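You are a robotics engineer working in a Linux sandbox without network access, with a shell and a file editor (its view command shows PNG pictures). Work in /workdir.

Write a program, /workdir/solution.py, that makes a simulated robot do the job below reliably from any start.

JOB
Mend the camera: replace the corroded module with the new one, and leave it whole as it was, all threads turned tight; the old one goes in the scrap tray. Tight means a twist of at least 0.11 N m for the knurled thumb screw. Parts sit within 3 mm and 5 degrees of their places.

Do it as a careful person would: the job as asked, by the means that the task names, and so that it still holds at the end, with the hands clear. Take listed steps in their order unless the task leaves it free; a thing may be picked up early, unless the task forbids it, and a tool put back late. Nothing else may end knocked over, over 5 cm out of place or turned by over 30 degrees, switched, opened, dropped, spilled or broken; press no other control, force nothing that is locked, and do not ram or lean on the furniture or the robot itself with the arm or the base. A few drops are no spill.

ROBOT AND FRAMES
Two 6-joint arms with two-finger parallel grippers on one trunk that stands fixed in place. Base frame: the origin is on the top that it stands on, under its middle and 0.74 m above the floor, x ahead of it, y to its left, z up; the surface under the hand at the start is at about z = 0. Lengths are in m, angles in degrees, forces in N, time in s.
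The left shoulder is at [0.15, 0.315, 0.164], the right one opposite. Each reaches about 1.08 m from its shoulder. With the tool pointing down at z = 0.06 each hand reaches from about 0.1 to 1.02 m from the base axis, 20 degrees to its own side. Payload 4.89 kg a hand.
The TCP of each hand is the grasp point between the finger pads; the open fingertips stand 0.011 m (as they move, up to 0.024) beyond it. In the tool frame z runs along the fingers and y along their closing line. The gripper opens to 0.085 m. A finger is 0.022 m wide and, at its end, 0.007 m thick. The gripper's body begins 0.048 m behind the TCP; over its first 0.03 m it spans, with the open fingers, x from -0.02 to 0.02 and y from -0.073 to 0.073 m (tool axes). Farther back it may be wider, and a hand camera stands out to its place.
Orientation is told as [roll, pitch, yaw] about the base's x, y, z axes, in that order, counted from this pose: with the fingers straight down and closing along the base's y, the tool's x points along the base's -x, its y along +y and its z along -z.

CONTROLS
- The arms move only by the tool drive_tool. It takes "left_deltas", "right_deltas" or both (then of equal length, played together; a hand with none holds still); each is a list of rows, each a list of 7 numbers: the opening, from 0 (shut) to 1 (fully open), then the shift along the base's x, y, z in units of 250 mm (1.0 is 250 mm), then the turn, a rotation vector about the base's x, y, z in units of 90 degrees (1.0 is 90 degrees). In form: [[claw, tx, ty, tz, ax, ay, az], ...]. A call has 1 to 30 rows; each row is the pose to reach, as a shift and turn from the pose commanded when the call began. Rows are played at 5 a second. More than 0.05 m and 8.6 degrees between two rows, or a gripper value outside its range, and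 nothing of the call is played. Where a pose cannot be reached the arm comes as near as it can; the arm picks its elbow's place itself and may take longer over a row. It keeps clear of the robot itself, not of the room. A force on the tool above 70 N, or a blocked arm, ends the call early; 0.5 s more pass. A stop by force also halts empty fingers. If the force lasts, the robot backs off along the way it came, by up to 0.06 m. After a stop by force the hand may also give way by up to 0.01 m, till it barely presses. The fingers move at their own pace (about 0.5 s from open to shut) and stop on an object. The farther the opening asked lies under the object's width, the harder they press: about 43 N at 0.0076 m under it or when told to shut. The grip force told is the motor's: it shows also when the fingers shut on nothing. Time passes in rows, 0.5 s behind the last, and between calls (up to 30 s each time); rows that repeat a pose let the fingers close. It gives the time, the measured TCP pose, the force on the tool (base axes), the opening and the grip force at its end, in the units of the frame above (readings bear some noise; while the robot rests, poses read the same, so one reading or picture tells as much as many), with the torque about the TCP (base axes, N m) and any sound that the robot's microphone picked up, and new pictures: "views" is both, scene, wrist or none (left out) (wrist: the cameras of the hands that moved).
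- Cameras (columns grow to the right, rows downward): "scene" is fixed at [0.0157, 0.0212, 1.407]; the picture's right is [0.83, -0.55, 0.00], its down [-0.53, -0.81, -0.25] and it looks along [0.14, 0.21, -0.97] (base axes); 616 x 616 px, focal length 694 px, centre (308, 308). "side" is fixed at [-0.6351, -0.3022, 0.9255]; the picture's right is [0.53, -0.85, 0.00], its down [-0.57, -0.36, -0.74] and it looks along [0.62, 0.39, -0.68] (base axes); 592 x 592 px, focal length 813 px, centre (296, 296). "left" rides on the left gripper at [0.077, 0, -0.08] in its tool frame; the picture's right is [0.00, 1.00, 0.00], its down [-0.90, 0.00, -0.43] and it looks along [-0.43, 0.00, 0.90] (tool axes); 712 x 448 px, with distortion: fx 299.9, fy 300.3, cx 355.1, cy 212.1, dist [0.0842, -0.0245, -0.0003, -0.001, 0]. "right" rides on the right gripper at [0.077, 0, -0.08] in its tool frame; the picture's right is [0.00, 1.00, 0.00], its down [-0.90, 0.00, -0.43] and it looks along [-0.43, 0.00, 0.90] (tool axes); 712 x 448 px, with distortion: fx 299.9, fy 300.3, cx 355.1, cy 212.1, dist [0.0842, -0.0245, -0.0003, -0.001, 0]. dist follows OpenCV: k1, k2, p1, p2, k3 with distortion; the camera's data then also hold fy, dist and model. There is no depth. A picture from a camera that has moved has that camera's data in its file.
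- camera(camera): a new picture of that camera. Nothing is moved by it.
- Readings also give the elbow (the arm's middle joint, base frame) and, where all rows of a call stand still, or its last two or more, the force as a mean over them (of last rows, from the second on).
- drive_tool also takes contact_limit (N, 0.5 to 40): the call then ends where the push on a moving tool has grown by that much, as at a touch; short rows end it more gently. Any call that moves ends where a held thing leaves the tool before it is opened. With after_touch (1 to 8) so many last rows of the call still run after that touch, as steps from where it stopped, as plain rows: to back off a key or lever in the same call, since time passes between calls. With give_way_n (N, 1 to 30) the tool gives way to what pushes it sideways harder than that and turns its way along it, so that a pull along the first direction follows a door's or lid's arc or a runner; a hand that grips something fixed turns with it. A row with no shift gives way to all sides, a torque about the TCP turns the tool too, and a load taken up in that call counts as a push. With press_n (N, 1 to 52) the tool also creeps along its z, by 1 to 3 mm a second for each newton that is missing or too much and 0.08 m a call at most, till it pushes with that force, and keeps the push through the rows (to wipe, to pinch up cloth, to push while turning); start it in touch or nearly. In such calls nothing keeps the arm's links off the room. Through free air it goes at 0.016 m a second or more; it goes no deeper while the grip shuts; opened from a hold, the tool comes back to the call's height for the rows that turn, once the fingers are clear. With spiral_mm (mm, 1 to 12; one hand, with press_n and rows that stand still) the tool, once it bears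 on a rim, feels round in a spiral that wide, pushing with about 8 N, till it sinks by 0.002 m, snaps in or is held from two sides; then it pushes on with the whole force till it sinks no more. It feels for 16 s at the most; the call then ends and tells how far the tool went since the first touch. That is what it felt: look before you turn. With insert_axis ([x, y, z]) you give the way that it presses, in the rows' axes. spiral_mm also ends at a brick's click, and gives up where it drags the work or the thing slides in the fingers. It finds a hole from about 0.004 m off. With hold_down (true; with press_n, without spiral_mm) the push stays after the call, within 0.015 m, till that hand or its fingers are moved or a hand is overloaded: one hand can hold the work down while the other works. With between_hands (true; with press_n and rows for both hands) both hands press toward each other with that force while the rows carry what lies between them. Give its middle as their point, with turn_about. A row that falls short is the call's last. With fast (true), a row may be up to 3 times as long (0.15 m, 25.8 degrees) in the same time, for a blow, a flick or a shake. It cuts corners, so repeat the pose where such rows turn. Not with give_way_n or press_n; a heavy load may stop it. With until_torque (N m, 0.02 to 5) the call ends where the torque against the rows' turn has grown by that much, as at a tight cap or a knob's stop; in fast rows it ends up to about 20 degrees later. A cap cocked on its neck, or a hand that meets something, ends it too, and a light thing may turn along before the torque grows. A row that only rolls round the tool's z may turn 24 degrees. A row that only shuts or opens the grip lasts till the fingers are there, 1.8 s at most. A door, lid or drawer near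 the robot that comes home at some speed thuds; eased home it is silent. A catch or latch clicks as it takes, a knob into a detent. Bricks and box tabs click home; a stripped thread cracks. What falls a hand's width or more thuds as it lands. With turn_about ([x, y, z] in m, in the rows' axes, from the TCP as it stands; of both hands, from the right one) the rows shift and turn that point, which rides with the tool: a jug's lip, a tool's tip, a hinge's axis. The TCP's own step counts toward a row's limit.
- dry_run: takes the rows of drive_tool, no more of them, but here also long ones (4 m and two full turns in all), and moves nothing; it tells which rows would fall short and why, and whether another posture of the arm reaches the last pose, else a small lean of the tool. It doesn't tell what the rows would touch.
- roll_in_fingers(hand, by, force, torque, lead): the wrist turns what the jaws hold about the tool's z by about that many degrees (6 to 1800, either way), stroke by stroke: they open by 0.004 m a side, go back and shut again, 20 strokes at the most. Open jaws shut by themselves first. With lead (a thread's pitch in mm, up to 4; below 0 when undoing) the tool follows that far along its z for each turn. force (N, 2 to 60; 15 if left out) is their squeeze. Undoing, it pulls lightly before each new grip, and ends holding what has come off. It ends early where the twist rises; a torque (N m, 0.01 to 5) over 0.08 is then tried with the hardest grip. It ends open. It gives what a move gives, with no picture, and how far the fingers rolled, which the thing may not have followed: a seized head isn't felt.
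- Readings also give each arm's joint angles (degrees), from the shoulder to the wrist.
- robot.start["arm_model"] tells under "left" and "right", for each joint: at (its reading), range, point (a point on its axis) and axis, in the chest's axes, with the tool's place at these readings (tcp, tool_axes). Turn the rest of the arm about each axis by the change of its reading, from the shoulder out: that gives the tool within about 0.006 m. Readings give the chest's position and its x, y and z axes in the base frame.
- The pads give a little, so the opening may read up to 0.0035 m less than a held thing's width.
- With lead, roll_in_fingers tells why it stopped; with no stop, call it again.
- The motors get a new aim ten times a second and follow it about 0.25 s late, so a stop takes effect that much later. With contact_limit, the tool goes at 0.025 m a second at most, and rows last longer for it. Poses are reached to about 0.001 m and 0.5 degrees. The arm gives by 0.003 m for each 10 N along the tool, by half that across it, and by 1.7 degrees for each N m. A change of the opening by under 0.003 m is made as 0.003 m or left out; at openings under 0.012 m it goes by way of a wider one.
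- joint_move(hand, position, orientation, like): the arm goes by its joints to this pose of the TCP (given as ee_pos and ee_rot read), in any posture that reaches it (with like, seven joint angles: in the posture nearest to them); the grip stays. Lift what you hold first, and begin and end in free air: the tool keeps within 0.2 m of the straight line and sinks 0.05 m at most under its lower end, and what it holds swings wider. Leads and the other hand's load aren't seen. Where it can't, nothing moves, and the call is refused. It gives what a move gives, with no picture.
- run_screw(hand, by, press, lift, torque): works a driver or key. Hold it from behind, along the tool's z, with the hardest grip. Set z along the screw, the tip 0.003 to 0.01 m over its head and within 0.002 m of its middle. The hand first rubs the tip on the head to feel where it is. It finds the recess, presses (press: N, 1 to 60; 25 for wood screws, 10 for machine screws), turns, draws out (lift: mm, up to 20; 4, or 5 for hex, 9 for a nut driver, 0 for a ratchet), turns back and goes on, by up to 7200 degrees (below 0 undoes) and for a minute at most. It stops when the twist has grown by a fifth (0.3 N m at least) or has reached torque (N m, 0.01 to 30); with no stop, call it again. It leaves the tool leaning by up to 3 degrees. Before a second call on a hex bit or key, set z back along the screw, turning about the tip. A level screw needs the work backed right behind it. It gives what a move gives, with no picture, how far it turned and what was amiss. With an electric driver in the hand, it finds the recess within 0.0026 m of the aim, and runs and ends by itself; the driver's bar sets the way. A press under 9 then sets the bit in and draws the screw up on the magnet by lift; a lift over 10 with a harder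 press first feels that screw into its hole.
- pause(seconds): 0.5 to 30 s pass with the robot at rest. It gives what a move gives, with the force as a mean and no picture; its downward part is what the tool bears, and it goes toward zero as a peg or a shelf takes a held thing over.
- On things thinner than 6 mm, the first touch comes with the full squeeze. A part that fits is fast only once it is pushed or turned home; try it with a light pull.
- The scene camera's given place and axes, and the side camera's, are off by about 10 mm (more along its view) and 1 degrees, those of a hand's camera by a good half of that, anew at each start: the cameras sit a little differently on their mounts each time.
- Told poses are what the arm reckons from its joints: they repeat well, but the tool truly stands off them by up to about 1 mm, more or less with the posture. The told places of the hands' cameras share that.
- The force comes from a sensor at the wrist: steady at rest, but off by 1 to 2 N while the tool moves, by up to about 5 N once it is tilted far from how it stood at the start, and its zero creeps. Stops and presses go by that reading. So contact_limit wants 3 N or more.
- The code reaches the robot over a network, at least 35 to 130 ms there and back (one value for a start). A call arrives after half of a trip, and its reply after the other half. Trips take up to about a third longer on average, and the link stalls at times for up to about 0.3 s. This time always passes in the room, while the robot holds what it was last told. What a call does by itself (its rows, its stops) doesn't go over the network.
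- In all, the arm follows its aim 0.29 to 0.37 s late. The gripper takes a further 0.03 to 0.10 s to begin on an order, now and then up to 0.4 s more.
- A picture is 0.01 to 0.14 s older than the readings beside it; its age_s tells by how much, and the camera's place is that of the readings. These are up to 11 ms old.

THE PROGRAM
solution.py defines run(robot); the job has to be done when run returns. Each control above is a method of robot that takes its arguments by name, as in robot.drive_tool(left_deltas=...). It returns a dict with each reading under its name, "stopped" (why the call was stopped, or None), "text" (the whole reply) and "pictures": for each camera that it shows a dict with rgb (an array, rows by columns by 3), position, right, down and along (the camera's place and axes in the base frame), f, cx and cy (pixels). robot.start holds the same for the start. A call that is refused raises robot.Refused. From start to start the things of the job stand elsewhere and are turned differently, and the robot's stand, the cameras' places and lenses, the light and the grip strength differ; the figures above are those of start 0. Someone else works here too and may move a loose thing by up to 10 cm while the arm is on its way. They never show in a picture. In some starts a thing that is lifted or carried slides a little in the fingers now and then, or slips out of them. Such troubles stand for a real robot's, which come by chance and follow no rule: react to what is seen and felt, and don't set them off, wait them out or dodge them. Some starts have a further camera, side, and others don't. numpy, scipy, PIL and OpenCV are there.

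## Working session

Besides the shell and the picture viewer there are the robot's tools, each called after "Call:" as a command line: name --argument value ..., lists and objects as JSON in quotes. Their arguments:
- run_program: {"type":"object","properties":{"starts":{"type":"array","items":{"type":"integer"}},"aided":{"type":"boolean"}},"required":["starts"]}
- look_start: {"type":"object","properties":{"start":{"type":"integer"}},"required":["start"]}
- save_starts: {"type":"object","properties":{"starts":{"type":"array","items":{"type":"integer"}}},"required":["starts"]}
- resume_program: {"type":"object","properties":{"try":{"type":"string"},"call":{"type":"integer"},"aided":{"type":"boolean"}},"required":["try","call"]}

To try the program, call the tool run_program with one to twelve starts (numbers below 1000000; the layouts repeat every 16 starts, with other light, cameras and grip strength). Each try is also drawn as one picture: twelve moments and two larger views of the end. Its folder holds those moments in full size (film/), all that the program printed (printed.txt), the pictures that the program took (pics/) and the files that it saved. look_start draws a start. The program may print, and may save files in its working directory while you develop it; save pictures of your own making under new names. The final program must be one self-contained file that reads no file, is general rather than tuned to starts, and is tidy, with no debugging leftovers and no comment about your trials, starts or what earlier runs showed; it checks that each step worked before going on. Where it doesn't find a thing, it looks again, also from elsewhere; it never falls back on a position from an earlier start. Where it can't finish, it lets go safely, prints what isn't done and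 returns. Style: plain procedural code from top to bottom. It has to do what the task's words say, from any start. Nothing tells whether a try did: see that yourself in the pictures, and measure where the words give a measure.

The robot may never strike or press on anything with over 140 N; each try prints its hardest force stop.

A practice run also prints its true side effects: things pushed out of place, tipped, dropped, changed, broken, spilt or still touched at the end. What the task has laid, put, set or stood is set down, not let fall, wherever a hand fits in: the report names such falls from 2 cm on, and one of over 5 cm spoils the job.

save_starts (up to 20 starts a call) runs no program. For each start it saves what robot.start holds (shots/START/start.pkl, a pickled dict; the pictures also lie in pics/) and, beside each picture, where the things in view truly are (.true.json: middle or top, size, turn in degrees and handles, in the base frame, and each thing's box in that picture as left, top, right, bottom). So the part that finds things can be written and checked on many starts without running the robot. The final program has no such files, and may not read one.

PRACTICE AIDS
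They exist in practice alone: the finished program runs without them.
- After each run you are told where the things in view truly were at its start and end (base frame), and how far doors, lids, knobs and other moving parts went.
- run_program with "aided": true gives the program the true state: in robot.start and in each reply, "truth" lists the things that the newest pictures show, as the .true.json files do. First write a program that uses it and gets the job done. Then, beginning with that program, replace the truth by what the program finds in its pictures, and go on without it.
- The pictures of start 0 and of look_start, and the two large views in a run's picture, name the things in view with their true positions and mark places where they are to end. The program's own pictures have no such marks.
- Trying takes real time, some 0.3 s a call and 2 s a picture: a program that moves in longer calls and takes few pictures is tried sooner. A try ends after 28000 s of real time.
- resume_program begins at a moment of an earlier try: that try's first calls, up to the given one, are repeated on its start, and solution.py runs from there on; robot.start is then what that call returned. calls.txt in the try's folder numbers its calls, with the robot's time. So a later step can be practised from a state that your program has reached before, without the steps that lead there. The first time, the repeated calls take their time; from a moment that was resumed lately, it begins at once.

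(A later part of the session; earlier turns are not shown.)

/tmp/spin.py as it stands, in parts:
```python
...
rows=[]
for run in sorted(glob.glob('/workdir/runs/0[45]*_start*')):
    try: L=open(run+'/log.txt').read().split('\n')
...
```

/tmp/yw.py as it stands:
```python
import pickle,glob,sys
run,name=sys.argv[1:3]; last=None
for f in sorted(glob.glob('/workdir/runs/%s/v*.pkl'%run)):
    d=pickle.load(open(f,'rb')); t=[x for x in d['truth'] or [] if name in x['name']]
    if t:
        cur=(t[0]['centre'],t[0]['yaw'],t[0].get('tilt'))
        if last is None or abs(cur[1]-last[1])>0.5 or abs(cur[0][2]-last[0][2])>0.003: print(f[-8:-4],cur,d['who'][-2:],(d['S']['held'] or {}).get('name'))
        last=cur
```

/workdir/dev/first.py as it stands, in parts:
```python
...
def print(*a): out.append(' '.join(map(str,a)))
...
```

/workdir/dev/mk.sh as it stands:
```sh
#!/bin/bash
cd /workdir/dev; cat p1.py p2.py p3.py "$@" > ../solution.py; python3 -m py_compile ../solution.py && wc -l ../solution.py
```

View /tmp/o.png

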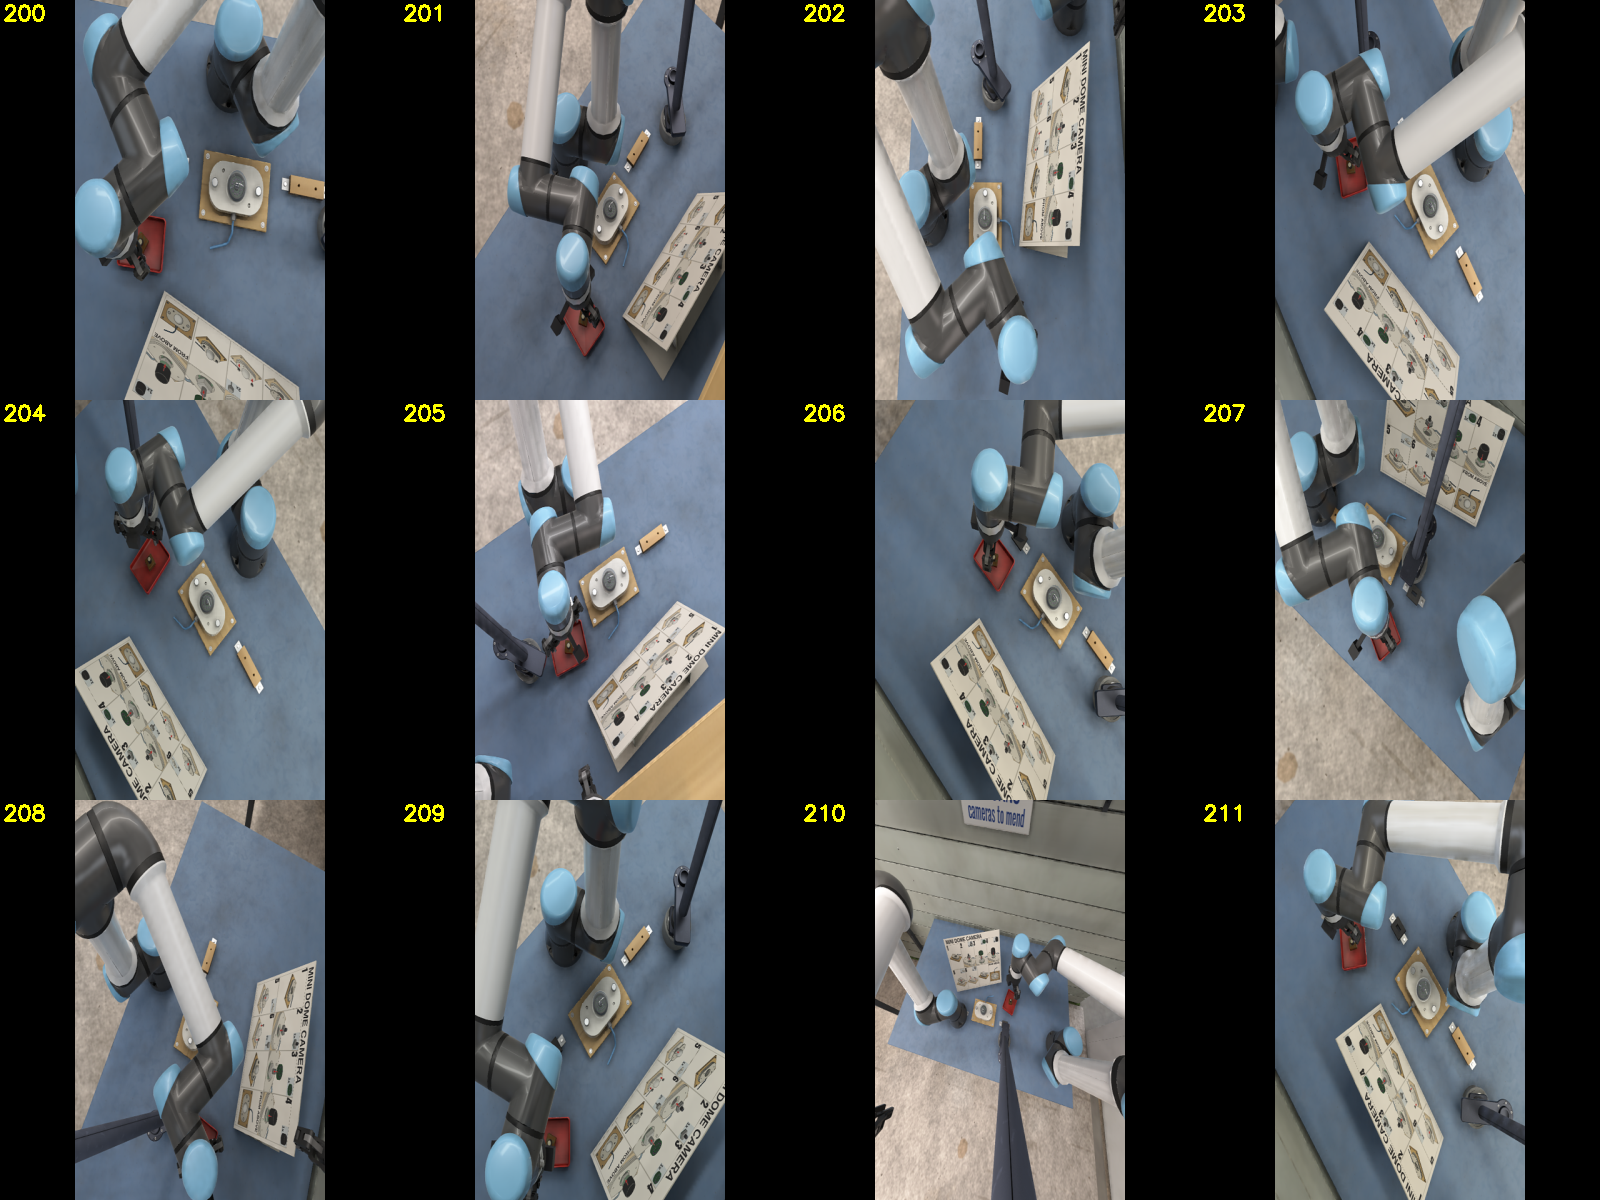

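Call:
run_program --starts '[212,213,214,215,216,217,218,219,220,221,222,223]' --aided false

```text
start 212: the program ran to its end; ended at 955 s after 431 calls; force stops 0; side effects: none; picture: runs/059_start212/film.png
truly, at the start (base frame, m): infrared lamp ring middle [0.225, -0.27, 0.053], turned -45.0 degrees; lens shroud middle [0.225, -0.27, 0.046], turned -45.0 degrees; dome cover middle [0.225, -0.27, 0.062], turned -45.0 degrees; new module middle [0.356, -0.221, 0.015], turned 115.0 degrees; knurled thumb screw middle [0.181, -0.226, 0.043], turned -45.0 degrees; knurled thumb screw middle [0.269, -0.314, 0.043], turned -45.0 degrees; corroded module middle [0.225, -0.27, 0.045], turned -45.0 degrees; scrap top [0.462, -0.394, 0.004], turned -26.0 degrees; leaflet middle [0.469, -0.037, 0.133], turned -50.0 degrees; scrap tray middle [0.462, -0.394, 0.013], turned -26.0 degrees
truly, at the end (base frame, m): infrared lamp ring middle [0.224, -0.27, 0.053], turned -45.0 degrees; lens shroud middle [0.225, -0.27, 0.046], turned -45.0 degrees; dome cover middle [0.225, -0.27, 0.062], turned -45.0 degrees; new module middle [0.225, -0.27, 0.045], turned 135.0 degrees; knurled thumb screw middle [0.181, -0.226, 0.043], turned 116.0 degrees; knurled thumb screw middle [0.269, -0.314, 0.043], turned 88.0 degrees; corroded module middle [0.464, -0.393, 0.025], turned -105.0 degrees; scrap top [0.462, -0.394, 0.004], turned -26.0 degrees; scrap tray middle [0.462, -0.394, 0.013], turned -26.0 degrees; leaflet middle [0.469, -0.037, 0.133], turned -50.0 degrees
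Done: find the camera
Done: find the new module
Done: find the tray
Done: take off the left thumb screw
Done: take off the right thumb screw
Done: take off the cover
Done: take off the shroud
Done: take off the ring
Done: scrap the old module
Done: fit the new module
Done: fit the ring
Done: fit the shroud
Done: fit the cover
Done: fit the left thumb screw
Done: fit the right thumb screw
The right thumb screw is tightened to 0.22 N m.
Done: tighten the right thumb screw
The left thumb screw is tightened to 0.18 N m.
Done: tighten the left thumb screw
Done: see that the old module is still in the tray
The camera is mended.

start 213: the program ran to its end; ended at 903 s after 417 calls; force stops 0; side effects: none; picture: runs/059_start213/film.png
truly, at the start (base frame, m): infrared lamp ring middle [0.26, -0.305, 0.053], turned -45.0 degrees; lens shroud middle [0.26, -0.305, 0.046], turned -45.0 degrees; dome cover middle [0.26, -0.305, 0.062], turned -45.0 degrees; new module middle [0.151, -0.5, 0.015], turned -62.0 degrees; knurled thumb screw middle [0.216, -0.262, 0.043], turned -45.0 degrees; knurled thumb screw middle [0.304, -0.349, 0.043], turned -45.0 degrees; corroded module middle [0.26, -0.305, 0.045], turned -45.0 degrees; scrap top [0.506, -0.405, 0.004], turned -111.0 degrees; leaflet middle [0.468, -0.042, 0.133], turned -44.0 degrees; scrap tray middle [0.506, -0.405, 0.013], turned -111.0 degrees
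truly, at the end (base frame, m): infrared lamp ring middle [0.261, -0.305, 0.053], turned -45.0 degrees; lens shroud middle [0.26, -0.305, 0.046], turned -45.0 degrees; dome cover middle [0.261, -0.306, 0.062], turned -45.0 degrees; new module middle [0.26, -0.306, 0.045], turned 135.0 degrees; knurled thumb screw middle [0.216, -0.262, 0.043], turned -173.0 degrees; knurled thumb screw middle [0.304, -0.349, 0.043], turned 93.0 degrees; corroded module middle [0.505, -0.405, 0.025], turned -45.0 degrees; scrap top [0.507, -0.405, 0.004], turned -111.0 degrees; scrap tray middle [0.507, -0.405, 0.013], turned -111.0 degrees; leaflet middle [0.468, -0.042, 0.133], turned -44.0 degrees
Done: find the camera
Done: find the new module
Done: find the tray
Done: take off the left thumb screw
Done: take off the right thumb screw
Done: take off the cover
Done: take off the shroud
Done: take off the ring
Done: scrap the old module
Done: fit the new module
Done: fit the ring
Done: fit the shroud
Done: fit the cover
Done: fit the left thumb screw
Done: fit the right thumb screw
The right thumb screw is tightened to 0.18 N m.
Done: tighten the right thumb screw
The left thumb screw is tightened to 0.16 N m.
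Done: tighten the left thumb screw
Done: see that the old module is still in the tray
The camera is mended.

start 214: the program ran to its end; ended at 912 s after 412 calls; force stops 0; side effects: none; picture: runs/059_start214/film.png
truly, at the start (base frame, m): infrared lamp ring middle [0.26, -0.305, 0.053], turned -45.0 degrees; lens shroud middle [0.26, -0.305, 0.046], turned -45.0 degrees; dome cover middle [0.26, -0.305, 0.062], turned -45.0 degrees; new module middle [0.248, -0.494, 0.015], turned -58.0 degrees; knurled thumb screw middle [0.216, -0.262, 0.043], turned -45.0 degrees; knurled thumb screw middle [0.304, -0.349, 0.043], turned -45.0 degrees; corroded module middle [0.26, -0.305, 0.045], turned -45.0 degrees; scrap top [0.571, -0.441, 0.004], turned -77.0 degrees; leaflet middle [0.35, 0.017, 0.133], turned -45.0 degrees
truly, at the end (base frame, m): infrared lamp ring middle [0.26, -0.305, 0.053], turned -45.0 degrees; lens shroud middle [0.26, -0.306, 0.046], turned -45.0 degrees; dome cover middle [0.26, -0.305, 0.062], turned -45.0 degrees; new module middle [0.26, -0.306, 0.045], turned 135.0 degrees; knurled thumb screw middle [0.216, -0.262, 0.043], turned 142.0 degrees; knurled thumb screw middle [0.304, -0.349, 0.043], turned 93.0 degrees; corroded module middle [0.571, -0.441, 0.025], turned -75.0 degrees; scrap top [0.571, -0.441, 0.004], turned -77.0 degrees; scrap tray middle [0.571, -0.441, 0.013], turned -77.0 degrees; leaflet middle [0.35, 0.017, 0.133], turned -45.0 degrees
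Done: find the camera
Done: find the new module
Done: find the tray
Done: take off the left thumb screw
Done: take off the right thumb screw
Done: take off the cover
Done: take off the shroud
Done: take off the ring
Done: scrap the old module
Done: fit the new module
Done: fit the ring
Done: fit the shroud
Done: fit the cover
Done: fit the left thumb screw
Done: fit the right thumb screw
The right thumb screw is tightened to 0.21 N m.
Done: tighten the right thumb screw
The left thumb screw is tightened to 0.15 N m.
Done: tighten the left thumb screw
Done: see that the old module is still in the tray
The camera is mended.

start 215: the program ran to its end; ended at 917 s after 405 calls; force stops 0; side effects: none; picture: runs/059_start215/film.png
truly, at the start (base frame, m): infrared lamp ring middle [0.225, -0.27, 0.053], turned -45.0 degrees; lens shroud middle [0.225, -0.27, 0.046], turned -45.0 degrees; dome cover middle [0.225, -0.27, 0.062], turned -45.0 degrees; new module middle [0.176, -0.393, 0.015], turned -48.0 degrees; knurled thumb screw middle [0.181, -0.226, 0.043], turned -45.0 degrees; knurled thumb screw middle [0.269, -0.314, 0.043], turned -45.0 degrees; corroded module middle [0.225, -0.27, 0.045], turned -45.0 degrees; scrap top [0.45, -0.314, 0.004], turned -51.0 degrees; leaflet middle [0.518, -0.085, 0.133], turned -48.0 degrees; scrap tray middle [0.45, -0.314, 0.013], turned -51.0 degrees
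truly, at the end (base frame, m): infrared lamp ring middle [0.225, -0.27, 0.053], turned -45.0 degrees; lens shroud middle [0.225, -0.27, 0.046], turned -45.0 degrees; dome cover middle [0.224, -0.27, 0.062], turned -45.0 degrees; new module middle [0.225, -0.27, 0.045], turned 135.0 degrees; knurled thumb screw middle [0.181, -0.226, 0.043], turned 128.0 degrees; knurled thumb screw middle [0.269, -0.314, 0.043], turned 91.0 degrees; corroded module middle [0.45, -0.313, 0.025], turned -15.0 degrees; scrap top [0.45, -0.314, 0.004], turned -51.0 degrees; scrap tray middle [0.45, -0.314, 0.013], turned -51.0 degrees; leaflet middle [0.518, -0.085, 0.133], turned -48.0 degrees
Done: find the camera
Done: find the new module
Done: find the tray
Done: take off the left thumb screw
Done: take off the right thumb screw
Done: take off the cover
Done: take off the shroud
Done: take off the ring
Done: scrap the old module
Done: fit the new module
Done: fit the ring
Done: fit the shroud
Done: fit the cover
Done: fit the left thumb screw
Done: fit the right thumb screw
The right thumb screw is tightened to 0.20 N m.
Done: tighten the right thumb screw
The left thumb screw is tightened to 0.18 N m.
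Done: tighten the left thumb screw
Done: see that the old module is still in the tray
The camera is mended.

start 216: the program ran to its end; ended at 1106 s after 586 calls; force stops 0; side effects: none; picture: runs/059_start216/film.png
truly, at the start (base frame, m): infrared lamp ring middle [0.19, -0.235, 0.053], turned -45.0 degrees; lens shroud middle [0.19, -0.235, 0.046], turned -45.0 degrees; dome cover middle [0.19, -0.235, 0.062], turned -45.0 degrees; new module middle [0.162, -0.467, 0.015], turned 56.0 degrees; knurled thumb screw middle [0.146, -0.191, 0.043], turned -45.0 degrees; knurled thumb screw middle [0.233, -0.279, 0.043], turned -45.0 degrees; corroded module middle [0.19, -0.235, 0.045], turned -45.0 degrees; scrap top [0.464, -0.325, 0.004], turned -44.0 degrees; leaflet middle [0.448, 0.015, 0.133], turned -61.0 degrees; scrap tray middle [0.464, -0.325, 0.013], turned -44.0 degrees
truly, at the end (base frame, m): infrared lamp ring middle [0.189, -0.235, 0.053], turned -45.0 degrees; lens shroud middle [0.189, -0.235, 0.046], turned -58.0 degrees; dome cover middle [0.19, -0.235, 0.062], turned -45.0 degrees; new module middle [0.19, -0.235, 0.045], turned -45.0 degrees; knurled thumb screw middle [0.146, -0.191, 0.043], turned 86.0 degrees; knurled thumb screw middle [0.233, -0.279, 0.043], turned 61.0 degrees; corroded module middle [0.463, -0.324, 0.025], turned -75.0 degrees; scrap top [0.464, -0.325, 0.004], turned -44.0 degrees; scrap tray middle [0.464, -0.325, 0.013], turned -44.0 degrees; leaflet middle [0.448, 0.015, 0.133], turned -61.0 degrees
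Done: find the camera
Done: find the new module
Done: find the tray
Done: take off the left thumb screw
Done: take off the right thumb screw
Done: take off the cover
Done: take off the shroud
Done: take off the ring
Done: scrap the old module
Done: fit the new module
Done: fit the ring
Done: fit the shroud
Mishap: the cover does not go into its place
Done: fit the cover
Done: fit the left thumb screw
Done: fit the right thumb screw
The right thumb screw is tightened to 0.18 N m.
Done: tighten the right thumb screw
The left thumb screw is tightened to 0.19 N m.
Done: tighten the left thumb screw
Done: see that the old module is still in the tray
The camera is mended.

start 217: the program ran to its end; ended at 913 s after 414 calls; force stops 0; side effects: none; picture: runs/059_start217/film.png
truly, at the start (base frame, m): infrared lamp ring middle [0.225, -0.27, 0.053], turned -45.0 degrees; lens shroud middle [0.225, -0.27, 0.046], turned -45.0 degrees; dome cover middle [0.225, -0.27, 0.062], turned -45.0 degrees; new module middle [0.331, -0.218, 0.015], turned -75.0 degrees; knurled thumb screw middle [0.181, -0.226, 0.043], turned -45.0 degrees; knurled thumb screw middle [0.269, -0.314, 0.043], turned -45.0 degrees; corroded module middle [0.225, -0.27, 0.045], turned -45.0 degrees; scrap top [0.462, -0.384, 0.004], turned 38.0 degrees; leaflet middle [0.398, -0.024, 0.133], turned -49.0 degrees; scrap tray middle [0.462, -0.384, 0.013], turned 38.0 degrees
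truly, at the end (base frame, m): infrared lamp ring middle [0.225, -0.27, 0.053], turned -45.0 degrees; lens shroud middle [0.225, -0.27, 0.046], turned -45.0 degrees; dome cover middle [0.225, -0.27, 0.062], turned -45.0 degrees; new module middle [0.225, -0.27, 0.045], turned 135.0 degrees; knurled thumb screw middle [0.181, -0.226, 0.043], turned 119.0 degrees; knurled thumb screw middle [0.269, -0.314, 0.043], turned 94.0 degrees; corroded module middle [0.462, -0.383, 0.025], turned -45.0 degrees; scrap top [0.462, -0.384, 0.004], turned 38.0 degrees; scrap tray middle [0.462, -0.384, 0.013], turned 38.0 degrees; leaflet middle [0.398, -0.024, 0.133], turned -49.0 degrees
Done: find the camera
Done: find the new module
Done: find the tray
Done: take off the left thumb screw
Done: take off the right thumb screw
Done: take off the cover
Done: take off the shroud
Done: take off the ring
Done: scrap the old module
Done: fit the new module
Done: fit the ring
Done: fit the shroud
Done: fit the cover
Done: fit the left thumb screw
Done: fit the right thumb screw
The right thumb screw is tightened to 0.21 N m.
Done: tighten the right thumb screw
The left thumb screw is tightened to 0.18 N m.
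Done: tighten the left thumb screw
Done: see that the old module is still in the tray
The camera is mended.

start 218: the program ran to its end; ended at 973 s after 460 calls; force stops 0; side effects: none; picture: runs/059_start218/film.png
truly, at the start (base frame, m): infrared lamp ring middle [0.225, -0.27, 0.053], turned -45.0 degrees; lens shroud middle [0.225, -0.27, 0.046], turned -45.0 degrees; dome cover middle [0.225, -0.27, 0.062], turned -45.0 degrees; new module middle [0.233, -0.421, 0.015], turned 122.0 degrees; knurled thumb screw middle [0.181, -0.226, 0.043], turned -45.0 degrees; knurled thumb screw middle [0.269, -0.314, 0.043], turned -45.0 degrees; corroded module middle [0.225, -0.27, 0.045], turned -45.0 degrees; scrap top [0.445, -0.367, 0.004], turned -24.0 degrees; leaflet middle [0.315, 0.007, 0.133], turned -54.0 degrees; scrap tray middle [0.445, -0.367, 0.013], turned -24.0 degrees
truly, at the end (base frame, m): infrared lamp ring middle [0.224, -0.27, 0.053], turned -45.0 degrees; lens shroud middle [0.225, -0.27, 0.046], turned -46.0 degrees; dome cover middle [0.224, -0.27, 0.062], turned -45.0 degrees; new module middle [0.225, -0.27, 0.045], turned -45.0 degrees; knurled thumb screw middle [0.181, -0.226, 0.043], turned 23.0 degrees; knurled thumb screw middle [0.269, -0.314, 0.043], turned 78.0 degrees; corroded module middle [0.445, -0.369, 0.025], turned -105.0 degrees; scrap top [0.445, -0.367, 0.004], turned -24.0 degrees; scrap tray middle [0.445, -0.367, 0.013], turned -24.0 degrees; leaflet middle [0.315, 0.007, 0.133], turned -54.0 degrees
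Done: find the camera
Done: find the new module
Done: find the tray
Done: take off the left thumb screw
Done: take off the right thumb screw
Done: take off the cover
Done: take off the shroud
Done: take off the ring
Done: scrap the old module
Done: fit the new module
Done: fit the ring
Done: fit the shroud
Done: fit the cover
Done: fit the left thumb screw
Done: fit the right thumb screw
The right thumb screw is tightened to 0.15 N m.
Done: tighten the right thumb screw
The left thumb screw is tightened to 0.21 N m.
Done: tighten the left thumb screw
Done: see that the old module is still in the tray
The camera is mended.

start 219: the program ran to its end; ended at 927 s after 439 calls; force stops 0; side effects: none; picture: runs/059_start219/film.png
truly, at the start (base frame, m): infrared lamp ring middle [0.225, 0.27, 0.053], turned -135.0 degrees; lens shroud middle [0.225, 0.27, 0.046], turned -135.0 degrees; dome cover middle [0.225, 0.27, 0.062], turned -135.0 degrees; new module middle [0.102, 0.094, 0.015], turned 134.0 degrees; knurled thumb screw middle [0.269, 0.314, 0.043], turned -135.0 degrees; knurled thumb screw middle [0.181, 0.226, 0.043], turned -135.0 degrees; corroded module middle [0.225, 0.27, 0.045], turned -135.0 degrees; scrap top [0.182, -0.032, 0.004], turned -156.0 degrees; leaflet middle [0.524, 0.203, 0.133], turned -118.0 degrees; scrap tray middle [0.182, -0.032, 0.013], turned -156.0 degrees
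truly, at the end (base frame, m): infrared lamp ring middle [0.225, 0.271, 0.053], turned -135.0 degrees; lens shroud middle [0.225, 0.27, 0.046], turned -135.0 degrees; dome cover middle [0.225, 0.27, 0.062], turned -135.0 degrees; new module middle [0.225, 0.27, 0.045], turned 45.0 degrees; knurled thumb screw middle [0.269, 0.314, 0.043], turned -39.0 degrees; knurled thumb screw middle [0.181, 0.226, 0.043], turned 14.0 degrees; corroded module middle [0.183, -0.033, 0.025], turned -165.0 degrees; scrap top [0.182, -0.032, 0.004], turned -156.0 degrees; scrap tray middle [0.182, -0.032, 0.013], turned -156.0 degrees; leaflet middle [0.524, 0.203, 0.133], turned -118.0 degrees
Done: find the camera
Done: find the new module
Done: find the tray
Done: take off the left thumb screw
Done: take off the right thumb screw
Done: take off the cover
Done: take off the shroud
Done: take off the ring
Done: scrap the old module
Done: fit the new module
Done: fit the ring
Done: fit the shroud
Done: fit the cover
Done: fit the left thumb screw
Done: fit the right thumb screw
The right thumb screw is tightened to 0.19 N m.
Done: tighten the right thumb screw
The left thumb screw is tightened to 0.24 N m.
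Done: tighten the left thumb screw
Done: see that the old module is still in the tray
The camera is mended.

start 220: the program ran to its end; ended at 907 s after 405 calls; force stops 0; side effects: none; picture: runs/059_start220/film.png
truly, at the start (base frame, m): infrared lamp ring middle [0.225, 0.27, 0.053], turned -135.0 degrees; lens shroud middle [0.225, 0.27, 0.046], turned -135.0 degrees; dome cover middle [0.225, 0.27, 0.062], turned -135.0 degrees; new module middle [0.224, 0.431, 0.015], turned 75.0 degrees; knurled thumb screw middle [0.269, 0.314, 0.043], turned -135.0 degrees; knurled thumb screw middle [0.181, 0.226, 0.043], turned -135.0 degrees; corroded module middle [0.225, 0.27, 0.045], turned -135.0 degrees; scrap top [0.142, 0.04, 0.004], turned -36.0 degrees; leaflet middle [0.536, 0.088, 0.133], turned -129.0 degrees; scrap tray middle [0.142, 0.04, 0.013], turned -36.0 degrees
truly, at the end (base frame, m): infrared lamp ring middle [0.225, 0.27, 0.053], turned -135.0 degrees; lens shroud middle [0.225, 0.27, 0.046], turned -135.0 degrees; dome cover middle [0.225, 0.27, 0.062], turned -135.0 degrees; new module middle [0.225, 0.27, 0.045], turned 45.0 degrees; knurled thumb screw middle [0.269, 0.314, 0.043], turned -7.0 degrees; knurled thumb screw middle [0.181, 0.226, 0.043], turned -15.0 degrees; corroded module middle [0.142, 0.041, 0.025], turned -135.0 degrees; scrap top [0.142, 0.04, 0.004], turned -36.0 degrees; scrap tray middle [0.142, 0.04, 0.013], turned -36.0 degrees; leaflet middle [0.536, 0.088, 0.133], turned -129.0 degrees
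Done: find the camera
Done: find the new module
Done: find the tray
Done: take off the left thumb screw
Done: take off the right thumb screw
Done: take off the cover
Done: take off the shroud
Done: take off the ring
Done: scrap the old module
Done: fit the new module
Done: fit the ring
Done: fit the shroud
Done: fit the cover
Done: fit the left thumb screw
Done: fit the right thumb screw
The right thumb screw is tightened to 0.18 N m.
Done: tighten the right thumb screw
The left thumb screw is tightened to 0.19 N m.
Done: tighten the left thumb screw
Done: see that the old module is still in the tray
The camera is mended.

start 221: the program ran to its end; ended at 929 s after 416 calls; force stops 0; side effects: none; picture: runs/059_start221/film.png
truly, at the start (base frame, m): infrared lamp ring middle [0.225, 0.27, 0.053], turned -135.0 degrees; lens shroud middle [0.225, 0.27, 0.046], turned -135.0 degrees; dome cover middle [0.225, 0.27, 0.062], turned -135.0 degrees; new module middle [0.026, 0.268, 0.015], turned -101.0 degrees; knurled thumb screw middle [0.269, 0.314, 0.043], turned -135.0 degrees; knurled thumb screw middle [0.181, 0.226, 0.043], turned -135.0 degrees; corroded module middle [0.225, 0.27, 0.045], turned -135.0 degrees; scrap top [0.128, 0.077, 0.004], turned -142.0 degrees; leaflet middle [0.439, 0.095, 0.133], turned -127.0 degrees; scrap tray middle [0.128, 0.077, 0.013], turned -142.0 degrees
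truly, at the end (base frame, m): infrared lamp ring middle [0.225, 0.27, 0.053], turned -135.0 degrees; lens shroud middle [0.225, 0.27, 0.046], turned -135.0 degrees; dome cover middle [0.225, 0.27, 0.062], turned -135.0 degrees; new module middle [0.225, 0.27, 0.045], turned 45.0 degrees; knurled thumb screw middle [0.269, 0.314, 0.043], turned -36.0 degrees; knurled thumb screw middle [0.181, 0.226, 0.043], turned 22.0 degrees; corroded module middle [0.128, 0.077, 0.025], turned -165.0 degrees; scrap top [0.129, 0.077, 0.004], turned -142.0 degrees; scrap tray middle [0.129, 0.077, 0.013], turned -142.0 degrees; leaflet middle [0.439, 0.095, 0.133], turned -127.0 degrees
Done: find the camera
Done: find the new module
Done: find the tray
Done: take off the left thumb screw
Done: take off the right thumb screw
Done: take off the cover
Done: take off the shroud
Done: take off the ring
Done: scrap the old module
Done: fit the new module
Done: fit the ring
Done: fit the shroud
Done: fit the cover
Done: fit the left thumb screw
Done: fit the right thumb screw
The right thumb screw is tightened to 0.17 N m.
Done: tighten the right thumb screw
The left thumb screw is tightened to 0.19 N m.
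Done: tighten the left thumb screw
Done: see that the old module is still in the tray
The camera is mended.

start 222: the program ran to its end; ended at 904 s after 410 calls; force stops 0; side effects: none; picture: runs/059_start222/film.png
truly, at the start (base frame, m): infrared lamp ring middle [0.19, -0.235, 0.053], turned -45.0 degrees; lens shroud middle [0.19, -0.235, 0.046], turned -45.0 degrees; dome cover middle [0.19, -0.235, 0.062], turned -45.0 degrees; new module middle [0.259, -0.35, 0.017], turned 115.0 degrees; knurled thumb screw middle [0.146, -0.191, 0.043], turned -45.0 degrees; knurled thumb screw middle [0.233, -0.279, 0.043], turned -45.0 degrees; corroded module middle [0.19, -0.235, 0.045], turned -45.0 degrees; scrap top [0.401, -0.342, 0.004], turned -44.0 degrees; leaflet middle [0.405, 0.018, 0.133], turned -51.0 degrees; scrap tray middle [0.401, -0.342, 0.013], turned -44.0 degrees
truly, at the end (base frame, m): infrared lamp ring middle [0.19, -0.235, 0.053], turned -45.0 degrees; lens shroud middle [0.19, -0.235, 0.046], turned -44.0 degrees; dome cover middle [0.19, -0.234, 0.062], turned -45.0 degrees; new module middle [0.19, -0.235, 0.045], turned -45.0 degrees; knurled thumb screw middle [0.146, -0.191, 0.043], turned 85.0 degrees; knurled thumb screw middle [0.233, -0.279, 0.043], turned 77.0 degrees; corroded module middle [0.402, -0.341, 0.025], turned -105.0 degrees; scrap top [0.401, -0.342, 0.004], turned -44.0 degrees; scrap tray middle [0.401, -0.342, 0.013], turned -44.0 degrees; leaflet middle [0.405, 0.018, 0.133], turned -51.0 degrees
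Done: find the camera
Done: find the new module
Done: find the tray
Done: take off the left thumb screw
Done: take off the right thumb screw
Done: take off the cover
Done: take off the shroud
Done: take off the ring
Done: scrap the old module
Done: fit the new module
Done: fit the ring
Done: fit the shroud
Done: fit the cover
Done: fit the left thumb screw
Done: fit the right thumb screw
The right thumb screw is tightened to 0.20 N m.
Done: tighten the right thumb screw
The left thumb screw is tightened to 0.19 N m.
Done: tighten the left thumb screw
Done: see that the old module is still in the tray
The camera is mended.

start 223: the program ran to its end; ended at 1128 s after 569 calls; force stops 0; side effects: none; picture: runs/059_start223/film.png
truly, at the start (base frame, m): infrared lamp ring middle [0.032, -0.15, 0.053], turned 90.0 degrees; lens shroud middle [0.032, -0.15, 0.046], turned 90.0 degrees; dome cover middle [0.032, -0.15, 0.062], turned 90.0 degrees; new module middle [-0.063, 0.101, 0.015], turned 125.0 degrees; knurled thumb screw middle [0.032, -0.212, 0.043], turned 90.0 degrees; knurled thumb screw middle [0.032, -0.088, 0.043], turned 90.0 degrees; corroded module middle [0.032, -0.15, 0.045], turned 90.0 degrees; scrap top [0.206, -0.02, 0.004], turned 63.0 degrees; scrap tray middle [0.206, -0.02, 0.013], turned 63.0 degrees
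truly, at the end (base frame, m): infrared lamp ring middle [0.032, -0.15, 0.053], turned 90.0 degrees; lens shroud middle [0.032, -0.15, 0.046], turned 98.0 degrees; dome cover middle [0.032, -0.151, 0.062], turned 90.0 degrees; new module middle [0.032, -0.15, 0.045], turned -90.0 degrees; knurled thumb screw middle [0.032, -0.212, 0.043], turned -169.0 degrees; knurled thumb screw middle [0.032, -0.088, 0.043], turned -72.0 degrees; corroded module middle [0.207, -0.019, 0.025], turned 60.0 degrees; scrap top [0.206, -0.02, 0.004], turned 63.0 degrees; scrap tray middle [0.206, -0.02, 0.013], turned 63.0 degrees
Done: find the camera
Done: find the new module
Done: find the tray
Done: take off the left thumb screw
Done: take off the right thumb screw
Done: take off the cover
Done: take off the shroud
Done: take off the ring
Done: scrap the old module
Done: fit the new module
Done: fit the ring
Done: fit the shroud
Done: fit the cover
Done: fit the left thumb screw
Done: fit the right thumb screw
The right thumb screw is tightened to 0.17 N m.
Done: tighten the right thumb screw
The left thumb screw is tightened to 0.19 N m.
Done: tighten the left thumb screw
Done: see that the old module is still in the tray
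The camera is mended.
```

```bash
cd /workdir; dev/mk.sh harness.py
```

```text
2058 ../solution.py
```

Call:
run_program --starts '[204,209,216,223]' --aided true

```text
start 204: the program ran to its end; ended at 943 s after 436 calls; force stops 0; side effects: none; picture: runs/060_start204/film.png
truly, at the start (base frame, m): infrared lamp ring middle [0.225, 0.27, 0.053], turned -135.0 degrees; lens shroud middle [0.225, 0.27, 0.046], turned -135.0 degrees; dome cover middle [0.225, 0.27, 0.062], turned -135.0 degrees; new module middle [0.224, 0.431, 0.015], turned 75.0 degrees; knurled thumb screw middle [0.269, 0.314, 0.043], turned -135.0 degrees; knurled thumb screw middle [0.181, 0.226, 0.043], turned -135.0 degrees; corroded module middle [0.225, 0.27, 0.045], turned -135.0 degrees; scrap top [0.142, 0.04, 0.004], turned -36.0 degrees; leaflet middle [0.536, 0.087, 0.133], turned -129.0 degrees; scrap tray middle [0.142, 0.04, 0.013], turned -36.0 degrees
truly, at the end (base frame, m): infrared lamp ring middle [0.225, 0.27, 0.053], turned -135.0 degrees; lens shroud middle [0.225, 0.271, 0.046], turned -135.0 degrees; dome cover middle [0.224, 0.27, 0.062], turned -135.0 degrees; new module middle [0.225, 0.27, 0.045], turned -135.0 degrees; knurled thumb screw middle [0.269, 0.314, 0.043], turned -10.0 degrees; knurled thumb screw middle [0.181, 0.226, 0.043], turned 19.0 degrees; corroded module middle [0.142, 0.04, 0.025], turned -135.0 degrees; scrap top [0.142, 0.04, 0.004], turned -36.0 degrees; scrap tray middle [0.142, 0.04, 0.013], turned -36.0 degrees; leaflet middle [0.536, 0.087, 0.133], turned -129.0 degrees
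Mishap: the new module slipped out of the fingers
The right thumb screw is tightened to 0.18 N m.
The left thumb screw is tightened to 0.21 N m.
The camera is mended.

start 209: the program ran to its end; ended at 913 s after 413 calls; force stops 0; side effects: none; picture: runs/060_start209/film.png
truly, at the start (base frame, m): infrared lamp ring middle [0.225, -0.27, 0.053], turned -45.0 degrees; lens shroud middle [0.225, -0.27, 0.046], turned -45.0 degrees; dome cover middle [0.225, -0.27, 0.062], turned -45.0 degrees; new module middle [0.35, -0.369, 0.015], turned 146.0 degrees; knurled thumb screw middle [0.181, -0.226, 0.043], turned -45.0 degrees; knurled thumb screw middle [0.269, -0.314, 0.043], turned -45.0 degrees; corroded module middle [0.225, -0.27, 0.045], turned -45.0 degrees; scrap top [0.53, -0.409, 0.004], turned -83.0 degrees; leaflet middle [0.457, -0.058, 0.133], turned -44.0 degrees; scrap tray middle [0.53, -0.409, 0.013], turned -83.0 degrees
truly, at the end (base frame, m): infrared lamp ring middle [0.225, -0.271, 0.053], turned -45.0 degrees; lens shroud middle [0.224, -0.27, 0.046], turned -51.0 degrees; dome cover middle [0.225, -0.27, 0.062], turned -45.0 degrees; new module middle [0.225, -0.27, 0.045], turned 135.0 degrees; knurled thumb screw middle [0.181, -0.226, 0.043], turned 69.0 degrees; knurled thumb screw middle [0.269, -0.314, 0.043], turned 91.0 degrees; corroded module middle [0.529, -0.409, 0.025], turned -15.0 degrees; scrap top [0.53, -0.409, 0.004], turned -83.0 degrees; scrap tray middle [0.53, -0.409, 0.013], turned -83.0 degrees; leaflet middle [0.457, -0.058, 0.133], turned -44.0 degrees
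The right thumb screw is tightened to 0.18 N m.
The left thumb screw is tightened to 0.18 N m.
The camera is mended.

start 216: the program ran to its end; ended at 1098 s after 537 calls; force stops 0; side effects: none; picture: runs/060_start216/film.png
truly, at the start (base frame, m): infrared lamp ring middle [0.19, -0.235, 0.053], turned -45.0 degrees; lens shroud middle [0.19, -0.235, 0.046], turned -45.0 degrees; dome cover middle [0.19, -0.235, 0.062], turned -45.0 degrees; new module middle [0.162, -0.467, 0.015], turned 56.0 degrees; knurled thumb screw middle [0.146, -0.191, 0.043], turned -45.0 degrees; knurled thumb screw middle [0.233, -0.279, 0.043], turned -45.0 degrees; corroded module middle [0.19, -0.235, 0.045], turned -45.0 degrees; scrap top [0.464, -0.325, 0.004], turned -44.0 degrees; leaflet middle [0.448, 0.015, 0.133], turned -61.0 degrees; scrap tray middle [0.464, -0.325, 0.013], turned -44.0 degrees
truly, at the end (base frame, m): infrared lamp ring middle [0.19, -0.235, 0.053], turned -45.0 degrees; lens shroud middle [0.189, -0.234, 0.046], turned -48.0 degrees; dome cover middle [0.19, -0.235, 0.062], turned -45.0 degrees; new module middle [0.19, -0.235, 0.045], turned -45.0 degrees; knurled thumb screw middle [0.146, -0.191, 0.043], turned 82.0 degrees; knurled thumb screw middle [0.233, -0.279, 0.043], turned 77.0 degrees; corroded module middle [0.467, -0.327, 0.019], turned -48.0 degrees; scrap top [0.466, -0.328, 0.004], turned -46.0 degrees; scrap tray middle [0.466, -0.328, 0.013], turned -46.0 degrees; leaflet middle [0.448, 0.015, 0.133], turned -61.0 degrees
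Mishap: the old module slipped out of the fingers
Mishap: the cover slipped out of the fingers
The right thumb screw is tightened to 0.19 N m.
The left thumb screw is tightened to 0.21 N m.
The camera is mended.

start 223: the program ran to its end; ended at 1244 s after 601 calls; force stops 0; side effects: none; picture: runs/060_start223/film.png
truly, at the start (base frame, m): infrared lamp ring middle [0.032, -0.15, 0.053], turned 90.0 degrees; lens shroud middle [0.032, -0.15, 0.046], turned 90.0 degrees; dome cover middle [0.032, -0.15, 0.062], turned 90.0 degrees; new module middle [-0.063, 0.101, 0.015], turned 125.0 degrees; knurled thumb screw middle [0.032, -0.212, 0.043], turned 90.0 degrees; knurled thumb screw middle [0.032, -0.088, 0.043], turned 90.0 degrees; corroded module middle [0.032, -0.15, 0.045], turned 90.0 degrees; scrap top [0.206, -0.02, 0.004], turned 63.0 degrees; scrap tray middle [0.206, -0.02, 0.013], turned 63.0 degrees
truly, at the end (base frame, m): infrared lamp ring middle [0.032, -0.15, 0.053], turned 90.0 degrees; lens shroud middle [0.032, -0.15, 0.046], turned 90.0 degrees; dome cover middle [0.032, -0.15, 0.062], turned 90.0 degrees; new module middle [0.032, -0.15, 0.045], turned -90.0 degrees; knurled thumb screw middle [0.032, -0.212, 0.043], turned -172.0 degrees; knurled thumb screw middle [0.032, -0.088, 0.043], turned -69.0 degrees; corroded module middle [0.207, -0.02, 0.025], turned 60.0 degrees; scrap top [0.207, -0.02, 0.004], turned 63.0 degrees; scrap tray middle [0.207, -0.02, 0.013], turned 63.0 degrees
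Mishap: the new module slipped out of the fingers
Mishap: the fingers missed the shroud
The right thumb screw is tightened to 0.18 N m.
The left thumb screw is tightened to 0.17 N m.
The camera is mended.
```

```bash
cd /workdir; cp bak/solution_058.py solution.py; for r in 060_start209 060_start216; do echo == $r; python3 /tmp/yw.py $r shroud; done; echo; grep -hE "HOLD (cover|shroud)" runs/060_*/log.txt | cut -c1-210; sed -i 's#runs/0\[45\]\*_start#runs/06*_start#' /tmp/spin.py; python3 /tmp/spin.py
```

```text
== 060_start209
v001 ([0.225, -0.27, 0.046], -45.0, 0) ['survey_board', 'look_at'] None
v016 ([0.294, -0.105, 0.101], 39.0, 0) ['bring', 'shift_part'] shroud
v017 ([0.294, -0.105, 0.018], 39.0, 0) ['bring', 'shift_part'] None
v041 ([0.225, -0.269, 0.1], -51.0, 0) ['bring', 'shift_part'] shroud
v042 ([0.224, -0.27, 0.046], -51.0, 0) ['bring', 'shift_part'] None
== 060_start216
v001 ([0.19, -0.235, 0.046], -45.0, 0) ['survey_board', 'look_at'] None
v016 ([0.373, -0.17, 0.1], 0.0, 0) ['bring', 'shift_part'] shroud
v017 ([0.373, -0.17, 0.018], 0.0, 0) ['bring', 'shift_part'] None
v052 ([0.189, -0.234, 0.1], -44.0, 0) ['bring', 'shift_part'] shroud
v053 ([0.189, -0.235, 0.046], -44.0, 0) ['bring', 'shift_part'] None
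v058 ([0.189, -0.234, 0.046], -48.0, 0) ['examine', 'look_at'] None

  HOLD cover False traced [0. 0. 0.] [0. 0. 0.] was err [ 0.4 -0.5  0.3] now err [ 0.4 -0.5  0.3] truth [0.425, 0.331, 0.109] yaw -90.0 tilt 0 own yaw -89.9
  HOLD shroud False traced [0. 0. 0.] [0. 0. 0.] was err [-0.1 -0.2 -0.2] now err [-0.1 -0.2 -0.2] truth [0.385, 0.191, 0.1] yaw -90.0 tilt 0 own yaw -90.2
  HOLD shroud True traced [0. 0. 0.] [0. 0. 0.] was err [-0.3  0.1 -0.3] now err [-0.3  0.1 -0.3] truth [0.225, 0.27, 0.1] yaw -135.0 tilt 0 own yaw -135.2
  HOLD cover True traced [0. 0. 0.] [0. 0. 0.] was err [ 0.2 -0.3  0.4] now err [ 0.2 -0.3  0.4] truth [0.424, 0.331, 0.109] yaw -90.0 tilt 0 own yaw -89.9
  HOLD cover False traced [0. 0. 0.] [0. 0. 0.] was err [-0.   0.7 -0.2] now err [-0.   0.7 -0.2] truth [0.225, 0.27, 0.11] yaw -135.0 tilt 0 own yaw -134.8
  HOLD cover False traced [0. 0. 0.] [0. 0. 0.] was err [0.2 0.1 0.4] now err [0.2 0.1 0.4] truth [0.173, -0.065, 0.109] yaw 0.0 tilt 0 own yaw -0.2
  HOLD shroud False traced [0. 0. 0.] [0. 0. 0.] was err [-0.1 -0.1 -0.7] now err [-0.1 -0.1 -0.7] truth [0.294, -0.105, 0.101] yaw 39.0 tilt 0 own yaw 44.9
  HOLD shroud True traced [0. 0. 0.] [0. 0. 0.] was err [-0.3 -0.6 -0.1] now err [-0.3 -0.6 -0.1] truth [0.225, -0.269, 0.1] yaw -51.0 tilt 0 own yaw -44.7
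  HOLD cover True traced [0. 0. 0.] [0. 0. 0.] was err [-0.3 -0.1  0.1] now err [-0.3 -0.1  0.1] truth [0.173, -0.066, 0.11] yaw 0.0 tilt 0 own yaw 0.0
  HOLD cover False traced [0. 0. 0.] [0. 0. 0.] was err [-0.2 -0.4 -0.5] now err [-0.2 -0.4 -0.5] truth [0.225, -0.27, 0.11] yaw -45.0 tilt 0 own yaw -45.0
  HOLD cover False traced [0. 0. 0.] [0. 0. 0.] was err [-0.2  0.   2.4] now err [-0.2  0.   2.4] truth [0.193, -0.03, 0.107] yaw 1.0 tilt 0 own yaw 0.2
  HOLD shroud False traced [0. 0. 0.] [0. 0. 0.] was err [-0.1 -0.3 -0.5] now err [-0.1 -0.3 -0.5] truth [0.373, -0.17, 0.1] yaw 0.0 tilt 0 own yaw 0.2
  HOLD shroud True traced [0. 0. 0.] [0. 0. 0.] was err [ 0.  -0.7 -0.4] now err [ 0.  -0.7 -0.4] truth [0.189, -0.234, 0.1] yaw -44.0 tilt 0 own yaw -44.8
  HOLD cover True  [  0.   -0.  -13.8] [0.1 0.3 0.1] was err [ 0.5  0.5 16.6] now err [0.6 0.5 2.8] truth [0.192, -0.031, 0.093] yaw 1.0 tilt 0 own yaw 0.2
  HOLD cover False  [0. 0. 0.] [0. 0. 0.] was err [-0.1 -0.8  2.8] now err [-0.1 -0.8  2.8] truth [0.19, -0.234, 0.106] yaw -44.0 tilt 0 own yaw -44.9
  HOLD cover True traced [0. 0. 0.] [0. 0. 0.] was err [ 0.2 -0.2 -0. ] now err [ 0.2 -0.2 -0. ] truth [0.189, -0.235, 0.109] yaw -45.0 tilt 0 own yaw -45.0
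  HOLD cover False traced [0. 0. 0.] [0. 0. 0.] was err [ 0.3 -0.1 -0. ] now err [ 0.3 -0.1 -0. ] truth [0.189, -0.235, 0.109] yaw -45.0 tilt 0 own yaw -45.0
  HOLD cover False traced [0. 0. 0.] [0. 0. 0.] was err [0.1 0.2 0.2] now err [0.1 0.2 0.2] truth [0.177, 0.143, 0.109] yaw 0.0 tilt 0 own yaw 0.3
  HOLD shroud False traced [0. 0. 0.] [0. 0. 0.] was err [ 0.4 -0.4  0.2] now err [ 0.4 -0.4  0.2] truth [-0.083, -0.197, 0.1] yaw 45.0 tilt 0 own yaw 45.0
  HOLD shroud False  [0. 0. 0.] [0. 0. 0.] was err [-0.9 -0.5  0.4] now err [-0.9 -0.5  0.4] truth [-0.082, -0.196, 0.1] yaw 46.0 tilt 0 own yaw 44.8
  HOLD shroud True  [0.  0.2 0.6] [ 0.4 -0.1 -0. ] was err [-0.3 -0.7  0. ] now err [-0.2 -0.7  0.7] truth [0.032, -0.149, 0.1] yaw 91.0 tilt 0 own yaw 90.4
  HOLD cover True traced [0. 0. 0.] [0. 0. 0.] was err [ 0.8  0.2 -0.5] now err [ 0.8  0.2 -0.5] truth [0.176, 0.143, 0.11] yaw 0.0 tilt 0 own yaw 0.1
  HOLD cover False traced [0. 0. 0.] [0. 0. 0.] was err [-0.3 -0.1 -0.2] now err [-0.3 -0.1 -0.2] truth [0.032, -0.15, 0.11] yaw 90.0 tilt 0 own yaw 90.4
ring 9 [(0, 7), (75, 2)]
   060_start204 table grip yaw 0 lean 0 spin 10.8 tilt 0 err [-0.6 -0.2 -0.5] w 38.1
shroud 9 [(0, 5), (15, 3), (75, 1)]
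   060_start209 seat grip yaw 0 lean 0 spin -5.9 tilt 0 err [-0.1 -0.1 -0.7] w 49.9
cover 14 [(0, 14)]
```

```bash
cd /workdir; python3 - <<'EOF'
import glob,cv2,numpy as np
rows=[]
for run in ('058_start204','059_start216','059_start223'):
    calls=[l.split() for l in open('runs/%s/calls.txt'%run)]
    cams=[c for c in calls if c[-1]=='camera']
    fs=[f for f in sorted(glob.glob('runs/%s/pics/*.png'%run)) if not f.split('/')[-1].startswith('000')]
    g=np.diff([int(c[0]) for c in cams]); k=[i for i in np.argsort(-g) if 25<i<len(g)-1][0]
    print(run,'gap',g[k],'calls after',cams[k][:2],fs[k].split('/')[-1], sorted(g)[-5:])
    ims=[]
    for f,c in list(zip(fs,cams))[k-1:k+3]:
        im=cv2.resize(cv2.imread(f),(400,252),interpolation=cv2.INTER_AREA); cv2.putText(im,'%s c%s %ss'%(run[-3:],c[0],c[1]),(3,14),0,0.5,(0,255,255),1); ims.append(im)
    rows.append(np.hstack(ims))
cv2.imwrite('/tmp/o.png',np.vstack(rows))
EOF
```

```text
058_start204 gap 96 calls after ['329', '687.5'] 377_left.png [np.int64(23), np.int64(37), np.int64(49), np.int64(84), np.int64(96)]
059_start216 gap 110 calls after ['285', '594.7'] 329_right.png [np.int64(36), np.int64(48), np.int64(51), np.int64(88), np.int64(110)]
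059_start223 gap 111 calls after ['456', '877.8'] 508_right.png [np.int64(22), np.int64(56), np.int64(60), np.int64(99), np.int64(111)]
```

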